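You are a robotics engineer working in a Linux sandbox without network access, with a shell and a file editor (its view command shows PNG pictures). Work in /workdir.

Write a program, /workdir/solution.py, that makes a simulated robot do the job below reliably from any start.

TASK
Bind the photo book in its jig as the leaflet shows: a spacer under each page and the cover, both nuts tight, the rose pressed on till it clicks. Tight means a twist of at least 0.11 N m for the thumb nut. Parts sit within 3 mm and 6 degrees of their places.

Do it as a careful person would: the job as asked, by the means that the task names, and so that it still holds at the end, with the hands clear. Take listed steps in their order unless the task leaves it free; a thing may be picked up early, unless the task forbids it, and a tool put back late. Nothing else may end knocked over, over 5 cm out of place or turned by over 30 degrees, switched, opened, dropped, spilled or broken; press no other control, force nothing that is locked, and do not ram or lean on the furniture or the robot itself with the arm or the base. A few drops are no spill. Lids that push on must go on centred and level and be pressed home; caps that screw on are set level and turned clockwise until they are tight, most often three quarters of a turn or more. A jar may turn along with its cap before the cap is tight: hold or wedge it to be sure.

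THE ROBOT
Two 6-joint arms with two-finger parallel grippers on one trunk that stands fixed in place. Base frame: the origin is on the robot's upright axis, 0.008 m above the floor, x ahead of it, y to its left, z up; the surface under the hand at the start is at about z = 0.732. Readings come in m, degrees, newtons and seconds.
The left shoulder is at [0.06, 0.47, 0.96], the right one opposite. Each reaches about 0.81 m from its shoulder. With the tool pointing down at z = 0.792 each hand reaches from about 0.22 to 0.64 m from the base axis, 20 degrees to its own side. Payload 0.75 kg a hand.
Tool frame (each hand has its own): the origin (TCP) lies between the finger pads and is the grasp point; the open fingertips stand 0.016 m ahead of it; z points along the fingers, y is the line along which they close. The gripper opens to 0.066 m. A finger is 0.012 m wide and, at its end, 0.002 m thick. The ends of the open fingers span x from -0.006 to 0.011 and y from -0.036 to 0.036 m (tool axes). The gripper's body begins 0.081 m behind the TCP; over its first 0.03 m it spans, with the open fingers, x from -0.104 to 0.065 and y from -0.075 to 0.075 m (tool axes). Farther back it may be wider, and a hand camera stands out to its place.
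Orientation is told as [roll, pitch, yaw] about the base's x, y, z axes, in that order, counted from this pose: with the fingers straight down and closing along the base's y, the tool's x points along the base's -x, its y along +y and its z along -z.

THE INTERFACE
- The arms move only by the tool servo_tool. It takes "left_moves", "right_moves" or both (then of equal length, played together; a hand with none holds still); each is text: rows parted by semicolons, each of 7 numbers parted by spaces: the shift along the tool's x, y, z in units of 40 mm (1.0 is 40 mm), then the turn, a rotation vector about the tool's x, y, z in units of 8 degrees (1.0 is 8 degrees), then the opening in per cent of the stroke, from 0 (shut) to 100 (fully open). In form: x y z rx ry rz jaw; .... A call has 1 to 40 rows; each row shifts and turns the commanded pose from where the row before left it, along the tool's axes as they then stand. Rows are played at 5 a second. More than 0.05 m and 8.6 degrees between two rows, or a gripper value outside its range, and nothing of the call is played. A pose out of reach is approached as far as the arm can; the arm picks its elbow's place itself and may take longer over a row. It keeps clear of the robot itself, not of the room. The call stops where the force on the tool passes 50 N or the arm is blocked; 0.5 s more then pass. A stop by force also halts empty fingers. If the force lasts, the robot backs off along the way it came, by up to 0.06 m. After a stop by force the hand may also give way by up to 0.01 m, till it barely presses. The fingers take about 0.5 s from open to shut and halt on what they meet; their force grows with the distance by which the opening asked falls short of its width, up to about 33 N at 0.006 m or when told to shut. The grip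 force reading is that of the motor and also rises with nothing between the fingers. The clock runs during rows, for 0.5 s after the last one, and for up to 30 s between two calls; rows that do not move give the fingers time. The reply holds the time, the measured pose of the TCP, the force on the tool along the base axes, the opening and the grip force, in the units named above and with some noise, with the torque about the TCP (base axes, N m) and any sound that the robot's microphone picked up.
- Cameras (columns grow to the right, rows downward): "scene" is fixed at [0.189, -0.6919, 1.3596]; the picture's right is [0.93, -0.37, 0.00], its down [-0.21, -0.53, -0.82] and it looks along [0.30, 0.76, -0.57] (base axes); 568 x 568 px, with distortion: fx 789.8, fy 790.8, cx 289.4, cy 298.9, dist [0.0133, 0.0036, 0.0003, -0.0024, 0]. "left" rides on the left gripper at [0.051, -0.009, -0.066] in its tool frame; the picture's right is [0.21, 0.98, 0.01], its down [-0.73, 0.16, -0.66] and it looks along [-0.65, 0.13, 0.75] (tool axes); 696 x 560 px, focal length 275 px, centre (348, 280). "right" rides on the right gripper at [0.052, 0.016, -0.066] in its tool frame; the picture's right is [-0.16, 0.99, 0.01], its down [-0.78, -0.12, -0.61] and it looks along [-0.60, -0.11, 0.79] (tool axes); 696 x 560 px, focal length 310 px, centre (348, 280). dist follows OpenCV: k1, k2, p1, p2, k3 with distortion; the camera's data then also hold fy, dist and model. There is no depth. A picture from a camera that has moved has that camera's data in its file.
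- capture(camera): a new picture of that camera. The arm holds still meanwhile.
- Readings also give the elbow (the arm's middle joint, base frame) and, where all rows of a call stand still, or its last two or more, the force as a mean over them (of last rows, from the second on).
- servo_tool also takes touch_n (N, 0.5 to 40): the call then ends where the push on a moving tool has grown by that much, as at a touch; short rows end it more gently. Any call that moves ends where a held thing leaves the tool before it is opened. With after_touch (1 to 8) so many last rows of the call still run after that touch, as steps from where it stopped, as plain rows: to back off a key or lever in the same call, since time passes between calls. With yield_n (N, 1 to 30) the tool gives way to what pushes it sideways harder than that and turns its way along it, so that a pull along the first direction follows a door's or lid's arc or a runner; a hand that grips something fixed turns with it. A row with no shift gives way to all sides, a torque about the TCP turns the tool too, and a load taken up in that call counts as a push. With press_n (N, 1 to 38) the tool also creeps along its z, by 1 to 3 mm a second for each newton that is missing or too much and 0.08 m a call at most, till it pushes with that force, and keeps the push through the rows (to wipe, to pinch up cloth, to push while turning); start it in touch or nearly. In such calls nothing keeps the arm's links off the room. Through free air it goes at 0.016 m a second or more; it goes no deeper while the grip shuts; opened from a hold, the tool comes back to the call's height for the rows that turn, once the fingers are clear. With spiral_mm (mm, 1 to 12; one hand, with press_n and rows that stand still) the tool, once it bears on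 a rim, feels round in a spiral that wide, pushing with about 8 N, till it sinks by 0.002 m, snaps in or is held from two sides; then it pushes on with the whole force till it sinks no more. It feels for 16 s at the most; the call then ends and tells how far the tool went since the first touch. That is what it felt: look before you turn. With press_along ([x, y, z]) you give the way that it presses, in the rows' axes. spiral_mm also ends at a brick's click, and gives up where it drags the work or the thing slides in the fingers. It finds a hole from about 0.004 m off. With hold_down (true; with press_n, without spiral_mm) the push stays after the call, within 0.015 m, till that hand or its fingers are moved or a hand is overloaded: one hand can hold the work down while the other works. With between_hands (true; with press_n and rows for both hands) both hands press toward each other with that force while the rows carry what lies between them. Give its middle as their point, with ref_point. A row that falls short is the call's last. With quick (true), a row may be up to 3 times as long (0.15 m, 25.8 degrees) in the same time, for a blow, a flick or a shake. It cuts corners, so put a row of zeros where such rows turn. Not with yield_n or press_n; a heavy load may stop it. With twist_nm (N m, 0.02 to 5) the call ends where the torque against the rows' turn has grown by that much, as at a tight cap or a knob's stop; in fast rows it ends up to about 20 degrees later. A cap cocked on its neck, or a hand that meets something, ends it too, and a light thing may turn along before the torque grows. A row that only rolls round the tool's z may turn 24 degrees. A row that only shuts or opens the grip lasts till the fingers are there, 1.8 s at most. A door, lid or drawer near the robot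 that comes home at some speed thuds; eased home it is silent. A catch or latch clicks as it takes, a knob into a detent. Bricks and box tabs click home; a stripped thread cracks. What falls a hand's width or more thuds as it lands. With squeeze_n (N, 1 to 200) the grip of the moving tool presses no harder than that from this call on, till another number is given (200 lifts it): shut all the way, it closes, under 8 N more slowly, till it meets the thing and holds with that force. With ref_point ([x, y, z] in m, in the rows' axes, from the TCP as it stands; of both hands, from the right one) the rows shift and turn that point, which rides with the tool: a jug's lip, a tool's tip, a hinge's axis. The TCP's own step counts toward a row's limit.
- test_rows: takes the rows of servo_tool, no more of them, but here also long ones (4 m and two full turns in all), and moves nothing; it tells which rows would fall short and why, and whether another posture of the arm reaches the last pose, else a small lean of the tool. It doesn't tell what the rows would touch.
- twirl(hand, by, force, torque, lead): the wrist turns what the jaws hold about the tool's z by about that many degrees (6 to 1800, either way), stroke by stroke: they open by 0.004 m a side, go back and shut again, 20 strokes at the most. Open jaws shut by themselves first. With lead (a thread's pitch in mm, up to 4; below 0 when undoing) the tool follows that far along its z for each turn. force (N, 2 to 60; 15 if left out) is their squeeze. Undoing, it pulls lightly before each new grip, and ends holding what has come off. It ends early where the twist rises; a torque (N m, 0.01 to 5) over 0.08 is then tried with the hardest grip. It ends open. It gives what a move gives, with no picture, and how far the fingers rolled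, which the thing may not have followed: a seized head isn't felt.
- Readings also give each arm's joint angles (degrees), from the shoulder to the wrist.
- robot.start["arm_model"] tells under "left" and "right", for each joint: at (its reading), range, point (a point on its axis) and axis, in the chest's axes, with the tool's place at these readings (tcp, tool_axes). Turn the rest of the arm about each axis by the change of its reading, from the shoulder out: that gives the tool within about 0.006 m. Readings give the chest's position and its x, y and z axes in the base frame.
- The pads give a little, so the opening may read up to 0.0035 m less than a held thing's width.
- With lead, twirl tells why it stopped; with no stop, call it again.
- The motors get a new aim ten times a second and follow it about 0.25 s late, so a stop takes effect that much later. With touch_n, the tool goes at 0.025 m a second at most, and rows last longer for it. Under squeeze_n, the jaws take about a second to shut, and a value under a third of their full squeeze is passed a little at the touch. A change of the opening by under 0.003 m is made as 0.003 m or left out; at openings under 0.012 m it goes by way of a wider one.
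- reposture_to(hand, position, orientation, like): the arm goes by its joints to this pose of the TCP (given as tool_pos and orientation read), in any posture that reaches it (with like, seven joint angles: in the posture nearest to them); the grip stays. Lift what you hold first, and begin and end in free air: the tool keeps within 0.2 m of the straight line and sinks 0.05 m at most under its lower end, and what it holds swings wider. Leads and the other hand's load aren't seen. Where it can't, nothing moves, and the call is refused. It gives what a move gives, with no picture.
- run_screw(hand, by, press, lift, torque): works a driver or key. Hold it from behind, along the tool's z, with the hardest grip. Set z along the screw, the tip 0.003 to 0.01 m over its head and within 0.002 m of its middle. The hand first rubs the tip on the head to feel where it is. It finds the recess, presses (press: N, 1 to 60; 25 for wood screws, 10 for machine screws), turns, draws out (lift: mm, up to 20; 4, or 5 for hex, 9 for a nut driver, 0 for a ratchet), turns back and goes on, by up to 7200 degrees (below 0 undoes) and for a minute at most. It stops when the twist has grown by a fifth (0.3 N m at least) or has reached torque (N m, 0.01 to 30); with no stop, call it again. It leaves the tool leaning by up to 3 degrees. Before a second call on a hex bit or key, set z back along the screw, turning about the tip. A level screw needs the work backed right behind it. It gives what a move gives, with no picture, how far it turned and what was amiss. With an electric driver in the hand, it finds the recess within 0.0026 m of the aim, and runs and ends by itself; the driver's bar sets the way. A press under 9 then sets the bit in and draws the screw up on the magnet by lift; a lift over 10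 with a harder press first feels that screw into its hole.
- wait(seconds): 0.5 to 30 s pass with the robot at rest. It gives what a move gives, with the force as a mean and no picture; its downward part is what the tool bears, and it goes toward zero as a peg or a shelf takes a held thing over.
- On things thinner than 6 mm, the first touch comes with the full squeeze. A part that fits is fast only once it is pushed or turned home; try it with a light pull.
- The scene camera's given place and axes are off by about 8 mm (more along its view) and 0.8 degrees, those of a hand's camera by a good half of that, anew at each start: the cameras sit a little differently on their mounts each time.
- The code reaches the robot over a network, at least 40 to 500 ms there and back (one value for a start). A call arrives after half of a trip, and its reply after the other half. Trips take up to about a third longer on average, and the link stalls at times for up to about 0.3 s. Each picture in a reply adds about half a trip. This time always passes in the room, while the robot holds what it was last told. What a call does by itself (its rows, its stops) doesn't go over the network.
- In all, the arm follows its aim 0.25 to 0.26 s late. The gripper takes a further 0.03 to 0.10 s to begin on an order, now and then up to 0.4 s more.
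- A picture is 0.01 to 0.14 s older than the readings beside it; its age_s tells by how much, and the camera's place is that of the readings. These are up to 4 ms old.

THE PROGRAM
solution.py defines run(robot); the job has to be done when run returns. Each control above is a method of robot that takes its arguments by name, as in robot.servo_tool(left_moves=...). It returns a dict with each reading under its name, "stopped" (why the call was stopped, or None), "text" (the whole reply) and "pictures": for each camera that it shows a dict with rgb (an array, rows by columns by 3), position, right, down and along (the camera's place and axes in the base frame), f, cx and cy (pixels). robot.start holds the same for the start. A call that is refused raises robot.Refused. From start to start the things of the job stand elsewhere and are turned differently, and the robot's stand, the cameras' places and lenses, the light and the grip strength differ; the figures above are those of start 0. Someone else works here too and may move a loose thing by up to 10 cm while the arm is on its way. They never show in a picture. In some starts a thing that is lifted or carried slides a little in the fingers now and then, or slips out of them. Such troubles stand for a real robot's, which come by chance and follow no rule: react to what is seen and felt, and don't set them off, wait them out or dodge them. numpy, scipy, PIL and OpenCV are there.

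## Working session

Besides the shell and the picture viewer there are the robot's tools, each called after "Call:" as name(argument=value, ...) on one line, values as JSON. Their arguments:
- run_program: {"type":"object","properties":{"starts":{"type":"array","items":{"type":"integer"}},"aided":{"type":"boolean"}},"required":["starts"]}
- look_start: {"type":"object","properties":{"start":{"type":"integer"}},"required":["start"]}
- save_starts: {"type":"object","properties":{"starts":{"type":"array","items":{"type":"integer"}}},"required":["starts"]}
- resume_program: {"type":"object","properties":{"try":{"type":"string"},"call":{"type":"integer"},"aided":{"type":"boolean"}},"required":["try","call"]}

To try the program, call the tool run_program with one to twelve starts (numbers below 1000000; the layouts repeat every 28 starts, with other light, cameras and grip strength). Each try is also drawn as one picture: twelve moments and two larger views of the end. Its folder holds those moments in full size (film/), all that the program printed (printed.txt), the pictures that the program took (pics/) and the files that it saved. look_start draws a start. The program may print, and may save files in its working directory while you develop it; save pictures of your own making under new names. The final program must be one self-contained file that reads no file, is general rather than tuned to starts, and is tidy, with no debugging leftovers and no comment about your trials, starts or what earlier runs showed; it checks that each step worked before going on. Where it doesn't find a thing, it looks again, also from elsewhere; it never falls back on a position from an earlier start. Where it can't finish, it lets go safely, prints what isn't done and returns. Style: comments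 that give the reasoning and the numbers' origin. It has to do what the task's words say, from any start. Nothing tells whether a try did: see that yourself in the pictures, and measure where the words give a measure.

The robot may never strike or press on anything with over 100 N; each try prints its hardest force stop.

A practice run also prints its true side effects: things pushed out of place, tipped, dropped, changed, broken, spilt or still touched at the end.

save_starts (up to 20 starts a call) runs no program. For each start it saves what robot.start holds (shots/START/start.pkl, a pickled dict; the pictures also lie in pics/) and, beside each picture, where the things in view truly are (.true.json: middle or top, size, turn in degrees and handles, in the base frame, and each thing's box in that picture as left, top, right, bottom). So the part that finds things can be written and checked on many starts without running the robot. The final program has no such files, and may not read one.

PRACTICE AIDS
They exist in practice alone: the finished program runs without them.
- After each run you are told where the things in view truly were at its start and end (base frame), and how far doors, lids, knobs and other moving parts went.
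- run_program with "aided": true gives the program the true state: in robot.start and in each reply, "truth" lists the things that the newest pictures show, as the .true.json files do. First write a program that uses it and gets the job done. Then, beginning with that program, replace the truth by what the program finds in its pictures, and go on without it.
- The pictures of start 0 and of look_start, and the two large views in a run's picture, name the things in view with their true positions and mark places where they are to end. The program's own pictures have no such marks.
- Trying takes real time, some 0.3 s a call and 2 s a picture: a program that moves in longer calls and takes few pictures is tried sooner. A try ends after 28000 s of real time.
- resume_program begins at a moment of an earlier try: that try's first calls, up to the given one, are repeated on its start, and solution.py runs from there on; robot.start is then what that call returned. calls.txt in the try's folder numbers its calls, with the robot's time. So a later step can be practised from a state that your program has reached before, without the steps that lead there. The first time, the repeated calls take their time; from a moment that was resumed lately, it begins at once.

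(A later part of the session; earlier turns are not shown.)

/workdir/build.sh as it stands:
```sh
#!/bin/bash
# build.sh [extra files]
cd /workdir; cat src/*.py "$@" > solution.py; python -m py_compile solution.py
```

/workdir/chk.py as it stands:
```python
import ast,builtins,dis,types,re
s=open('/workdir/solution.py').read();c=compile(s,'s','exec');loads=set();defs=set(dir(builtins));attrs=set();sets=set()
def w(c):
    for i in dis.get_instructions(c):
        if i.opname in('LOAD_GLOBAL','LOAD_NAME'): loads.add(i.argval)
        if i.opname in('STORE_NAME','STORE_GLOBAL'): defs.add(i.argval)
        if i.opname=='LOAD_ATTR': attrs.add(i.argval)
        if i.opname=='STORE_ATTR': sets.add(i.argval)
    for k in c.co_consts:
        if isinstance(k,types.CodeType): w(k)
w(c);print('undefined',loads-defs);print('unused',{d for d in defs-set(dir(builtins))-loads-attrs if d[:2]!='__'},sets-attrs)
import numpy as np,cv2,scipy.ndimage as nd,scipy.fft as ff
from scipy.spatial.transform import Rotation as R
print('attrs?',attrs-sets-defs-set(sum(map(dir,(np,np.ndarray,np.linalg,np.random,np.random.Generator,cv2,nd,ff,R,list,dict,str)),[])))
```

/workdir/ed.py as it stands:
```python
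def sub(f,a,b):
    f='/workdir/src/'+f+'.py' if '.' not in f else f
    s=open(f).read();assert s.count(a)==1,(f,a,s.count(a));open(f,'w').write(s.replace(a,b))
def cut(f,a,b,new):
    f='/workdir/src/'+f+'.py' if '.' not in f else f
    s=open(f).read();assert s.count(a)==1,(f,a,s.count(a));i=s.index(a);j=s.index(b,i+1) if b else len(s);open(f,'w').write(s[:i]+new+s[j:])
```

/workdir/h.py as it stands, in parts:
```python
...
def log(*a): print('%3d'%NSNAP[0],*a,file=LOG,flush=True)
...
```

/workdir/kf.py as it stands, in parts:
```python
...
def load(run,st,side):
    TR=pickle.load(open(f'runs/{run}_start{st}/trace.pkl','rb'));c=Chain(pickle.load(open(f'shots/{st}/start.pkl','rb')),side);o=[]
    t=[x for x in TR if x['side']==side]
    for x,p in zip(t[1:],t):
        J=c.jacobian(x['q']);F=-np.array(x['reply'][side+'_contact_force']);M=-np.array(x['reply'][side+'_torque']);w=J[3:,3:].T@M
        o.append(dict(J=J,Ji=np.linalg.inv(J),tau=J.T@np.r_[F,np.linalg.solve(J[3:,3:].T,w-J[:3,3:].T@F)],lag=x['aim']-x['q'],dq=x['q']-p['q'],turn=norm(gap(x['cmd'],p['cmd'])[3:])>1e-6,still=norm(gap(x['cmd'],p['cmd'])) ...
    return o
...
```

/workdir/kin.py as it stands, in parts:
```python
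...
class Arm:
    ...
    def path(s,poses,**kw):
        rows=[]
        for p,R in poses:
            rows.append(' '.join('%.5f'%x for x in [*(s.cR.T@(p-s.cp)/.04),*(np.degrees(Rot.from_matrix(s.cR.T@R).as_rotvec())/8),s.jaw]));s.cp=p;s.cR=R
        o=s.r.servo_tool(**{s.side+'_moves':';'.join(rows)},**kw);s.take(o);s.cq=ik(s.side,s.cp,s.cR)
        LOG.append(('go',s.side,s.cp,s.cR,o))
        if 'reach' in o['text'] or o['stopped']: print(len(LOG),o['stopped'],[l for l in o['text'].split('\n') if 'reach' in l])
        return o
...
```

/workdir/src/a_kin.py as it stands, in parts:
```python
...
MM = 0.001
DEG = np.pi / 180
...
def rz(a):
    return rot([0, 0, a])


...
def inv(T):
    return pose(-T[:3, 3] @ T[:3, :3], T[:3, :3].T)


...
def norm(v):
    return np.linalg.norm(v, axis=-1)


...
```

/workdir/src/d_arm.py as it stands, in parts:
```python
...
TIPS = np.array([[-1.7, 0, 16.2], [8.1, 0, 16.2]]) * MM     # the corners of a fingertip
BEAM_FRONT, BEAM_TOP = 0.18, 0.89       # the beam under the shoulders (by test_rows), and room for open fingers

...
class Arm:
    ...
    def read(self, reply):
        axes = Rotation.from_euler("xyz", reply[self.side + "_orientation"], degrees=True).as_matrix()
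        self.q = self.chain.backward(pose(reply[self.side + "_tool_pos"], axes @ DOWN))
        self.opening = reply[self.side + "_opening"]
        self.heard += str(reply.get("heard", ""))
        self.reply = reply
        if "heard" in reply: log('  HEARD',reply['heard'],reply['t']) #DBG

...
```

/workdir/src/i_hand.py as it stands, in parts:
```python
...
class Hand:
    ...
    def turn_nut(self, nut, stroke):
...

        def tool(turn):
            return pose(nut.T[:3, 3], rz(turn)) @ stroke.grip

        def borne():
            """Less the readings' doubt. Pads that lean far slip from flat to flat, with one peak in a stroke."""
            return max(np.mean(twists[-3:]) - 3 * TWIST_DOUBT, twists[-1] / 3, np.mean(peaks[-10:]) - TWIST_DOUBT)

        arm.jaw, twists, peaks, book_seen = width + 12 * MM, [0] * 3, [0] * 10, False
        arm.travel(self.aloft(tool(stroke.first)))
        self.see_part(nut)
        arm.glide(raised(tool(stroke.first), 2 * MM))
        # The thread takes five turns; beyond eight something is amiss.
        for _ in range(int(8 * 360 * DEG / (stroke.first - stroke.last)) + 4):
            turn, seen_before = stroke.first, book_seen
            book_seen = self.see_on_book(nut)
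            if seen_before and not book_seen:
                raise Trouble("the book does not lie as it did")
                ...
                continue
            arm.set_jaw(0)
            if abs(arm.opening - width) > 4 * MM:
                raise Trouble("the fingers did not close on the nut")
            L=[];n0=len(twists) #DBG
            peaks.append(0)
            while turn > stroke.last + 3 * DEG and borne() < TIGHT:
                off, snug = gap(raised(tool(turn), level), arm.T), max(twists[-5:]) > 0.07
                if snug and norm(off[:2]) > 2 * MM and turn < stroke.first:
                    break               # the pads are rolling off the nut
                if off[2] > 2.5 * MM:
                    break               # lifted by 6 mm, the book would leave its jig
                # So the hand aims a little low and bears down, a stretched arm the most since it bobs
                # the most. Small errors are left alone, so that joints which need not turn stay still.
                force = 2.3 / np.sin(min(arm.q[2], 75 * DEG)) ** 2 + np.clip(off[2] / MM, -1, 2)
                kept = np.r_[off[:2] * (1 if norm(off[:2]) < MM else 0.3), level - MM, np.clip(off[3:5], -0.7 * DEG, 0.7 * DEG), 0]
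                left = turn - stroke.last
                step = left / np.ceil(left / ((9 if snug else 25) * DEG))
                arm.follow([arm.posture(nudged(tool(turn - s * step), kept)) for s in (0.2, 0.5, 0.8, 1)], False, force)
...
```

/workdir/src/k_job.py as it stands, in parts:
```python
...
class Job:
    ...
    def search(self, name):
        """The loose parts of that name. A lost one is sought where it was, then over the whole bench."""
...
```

View /workdir/v/a.png

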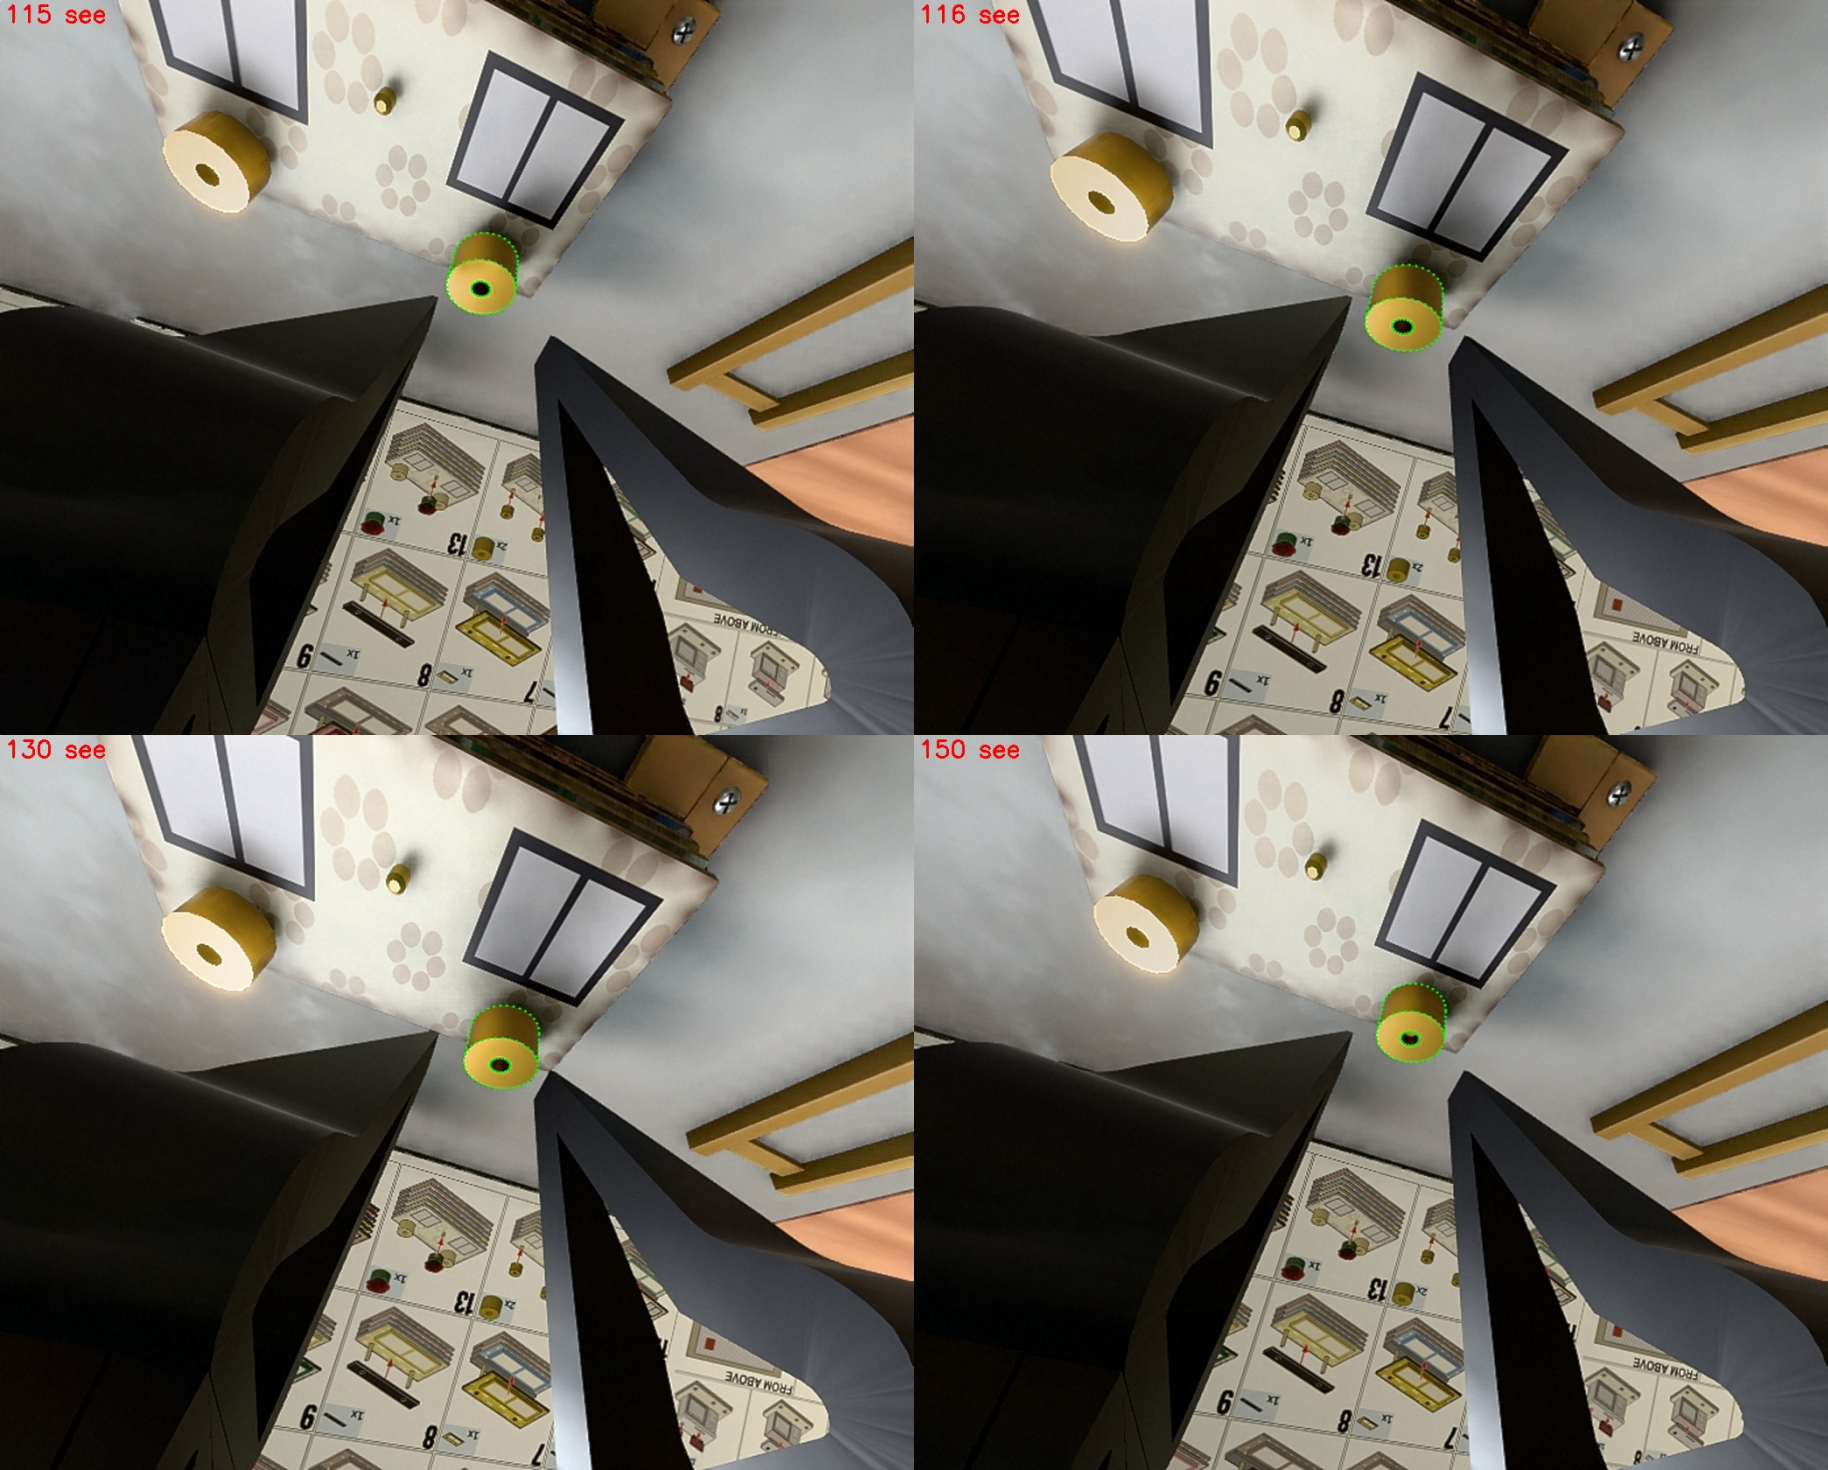

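```bash
cd /workdir && python - <<'E'
import glob,re,numpy as np
for f in sorted(glob.glob('runs/0[34][0-9]_start*/log.txt')):
    if int(f[5:8])<36: continue
    s=open(f).read()
    for blk in s.split(' tighten ')[1:]:
        head=blk.split('\n')[0]
        if 'span' not in head: continue
        S=re.findall(r'stroke .*lo \[(.*?)\] hi \[(.*?)\]',blk)
        if not S: continue
        o=[np.hypot(*np.maximum(abs(np.array(a.split(),float)[:2]),abs(np.array(b.split(),float)[:2]))) for a,b in S]
        tw=re.search(r'twist (\S+)',blk);tw=float(tw.group(1)) if tw else -1
        if np.median(o)>3 or tw<0.11: print(f[5:-8],int(f[14:-8])%28,head[:26],len(S),'med %.1f'%np.median(o),'tw',tw)
E
```

```text
040_start115 3 right tilt 10 span 110 t 9 3 med 1.2 tw -1
046_start153 13 right tilt 0 span 338 t 12 2 med 1.3 tw -1
046_start163 23 right tilt 0 span 338 t 88 2 med 2.2 tw -1
049_start156 16 left tilt 20 span 95 t 168 32 med 7.8 tw 0.072
```

```bash
cd /workdir && sed -n '/^class View/,/def hide/p' src/b_view.py | grep "self\.\(q\|T\)" ; cat > t33.py <<'E'
from dev import *
for r in sys.argv[1:]:
    b=pickle.load(open(f"runs/{r.replace('049','046')}/at00.pkl",'rb'))[0];seat=b['seat'];out=[]
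    for f in sorted(glob.glob(f'runs/{r}/s*.pkl')):
        v,name,Ts,sc=pickle.load(open(f,'rb'))
        if name not in('see','book') or not Ts: continue
        p=(inv(seat)@Ts[0])[:2,3]/MM/sc
        c=min([(0,0),(0,20),(36,20),(-36,20)],key=lambda c:norm(p-c))
        if norm(p-c)>11 or Ts[0][2,3]-seat[2,3]>0.0515*sc: continue
        d=seat[:2,:2]@(p-c);q=v['q'];d=rz(-q[0])[:2,:2]@d
        out.append((f[-7:-4],'L' if v['chain']['shoulder'][1]>0 else 'R',(q/DEG).round().astype(int),d.round(1)))
    last=None
    for o in out:
        if o[1]=='L' and (last is None or abs(o[2]-last[2]).max()>2 or norm(o[3]-last[3])>2.5): print(*o);last=o
E
python t33.py 046_start156 049_start156; ls -d runs/*_start16 runs/*_start44 runs/*_start128
```

```text
        self.q = chain.backward(given_pose(picture) @ inv(chain.given_mount))
        self.T = nudged(self.chain.camera(self.q), slip)
        self.tool = self.T @ inv(self.chain.mount())
005 L [ -35   58   42  -25   61 -127] [ 0.5 -1.3]
011 L [ -35   59   44  -24   58 -127] [ 1.  -0.1]
083 L [ -35   59   41  -29   57 -124] [ 1.2 -2.9]
093 L [ -36   59   45  -29   52 -123] [ 0.  -1.5]
097 L [ -35   59   48  -31   49 -120] [ 0.3 -1. ]
100 L [ -37   57   43  -20   64 -130] [ 0.5 -1.1]
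105 L [ -37   60   41  -21   63 -129] [ 0.5 -1.1]
115 L [ -37   58   44  -20   62 -129] [-0.9  0. ]
117 L [ -35   58   42  -25   60 -127] [-0.4 -0.7]
135 L [ -35   59   44  -35   53 -120] [ 0.8 -0.4]
143 L [ -38   59   39  -20   65 -132] [ 0.7 -3.3]
150 L [ -38   61   42  -20   59 -131] [ 0.7 -3.3]
151 L [ -38   59   42  -20   62 -131] [-0.7  0.5]
152 L [ -38   59   42  -20   62 -131] [ 0.7 -3.3]
000 L [ -38   59   39  -20   65 -132] [ 0.7 -3. ]
007 L [ -38   62   39  -20   63 -131] [ 0.7 -3. ]
008 L [ -38   62   36  -19   66 -132] [ 2. -4.]
018 L [ -37   56   45  -20   62 -130] [-0.8  0.2]
025 L [ -37   58   48  -21   56 -128] [-0.8  0.2]
026 L [ -37   57   47  -21   59 -129] [-1.8  0.2]
028 L [-46  59  41   5  47 160] [-1.1  0.5]
033 L [-47  60  44   7  45 158] [-1.7  0.4]
035 L [-47  62  41   8  46 157] [-1.2  0.2]
036 L [-47  61  40   7  49 159] [-0.9  0.7]
097 L [ -31   55   49  -33   59 -111] [-0.6  1. ]
110 L [-28  60  45 -43  64 -99] [-0.4  1.2]
115 L [-45  62  35  12  68 -58] [ 3.  -3.1]
116 L [-45  65  33  12  68 -59] [ 4.1 -6.2]
150 L [-45  65  30  12  70 -58] [ 6.3 -7.4]
runs/018_start16
runs/031_start16
runs/032_start16
runs/033_start16
runs/034_start44
runs/040_start128
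```

```bash
cd /workdir && cat > /tmp/e.py <<'E'
import sys;sys.path.insert(0,'/workdir')
from ed import *
sub('i_hand','''        arm.jaw, twists, peaks, book_seen = width + 12 * MM, [0] * 3, [0] * 10, False
''','''        twists, peaks, strays, book_seen = [0] * 3, [0] * 10, [], False
        arm.jaw = width + 12 * MM
''')
sub('i_hand','''                if snug and norm(off[:2]) > 2 * MM and turn < stroke.first:
                    break               # the pads are rolling off the nut
''','''                if not snug:
                    strays.append(norm(off[:2]))
                elif norm(off[:2]) > max(2 * MM, 1.3 * np.percentile(strays, 70)) and turn < stroke.first:
                    break               # farther off than on the free nut: the pads are rolling off it
''')
E
python /tmp/e.py && ./build.sh h.py && python chk.py | head -2; du -sh runs; df -h . | tail -1
```

```text
undefined set()
unused {'run', 'extra', 'restore', 'truth'} {'angle'}
47G	runs
/dev/vda        252G   50G   33G  61% /
```

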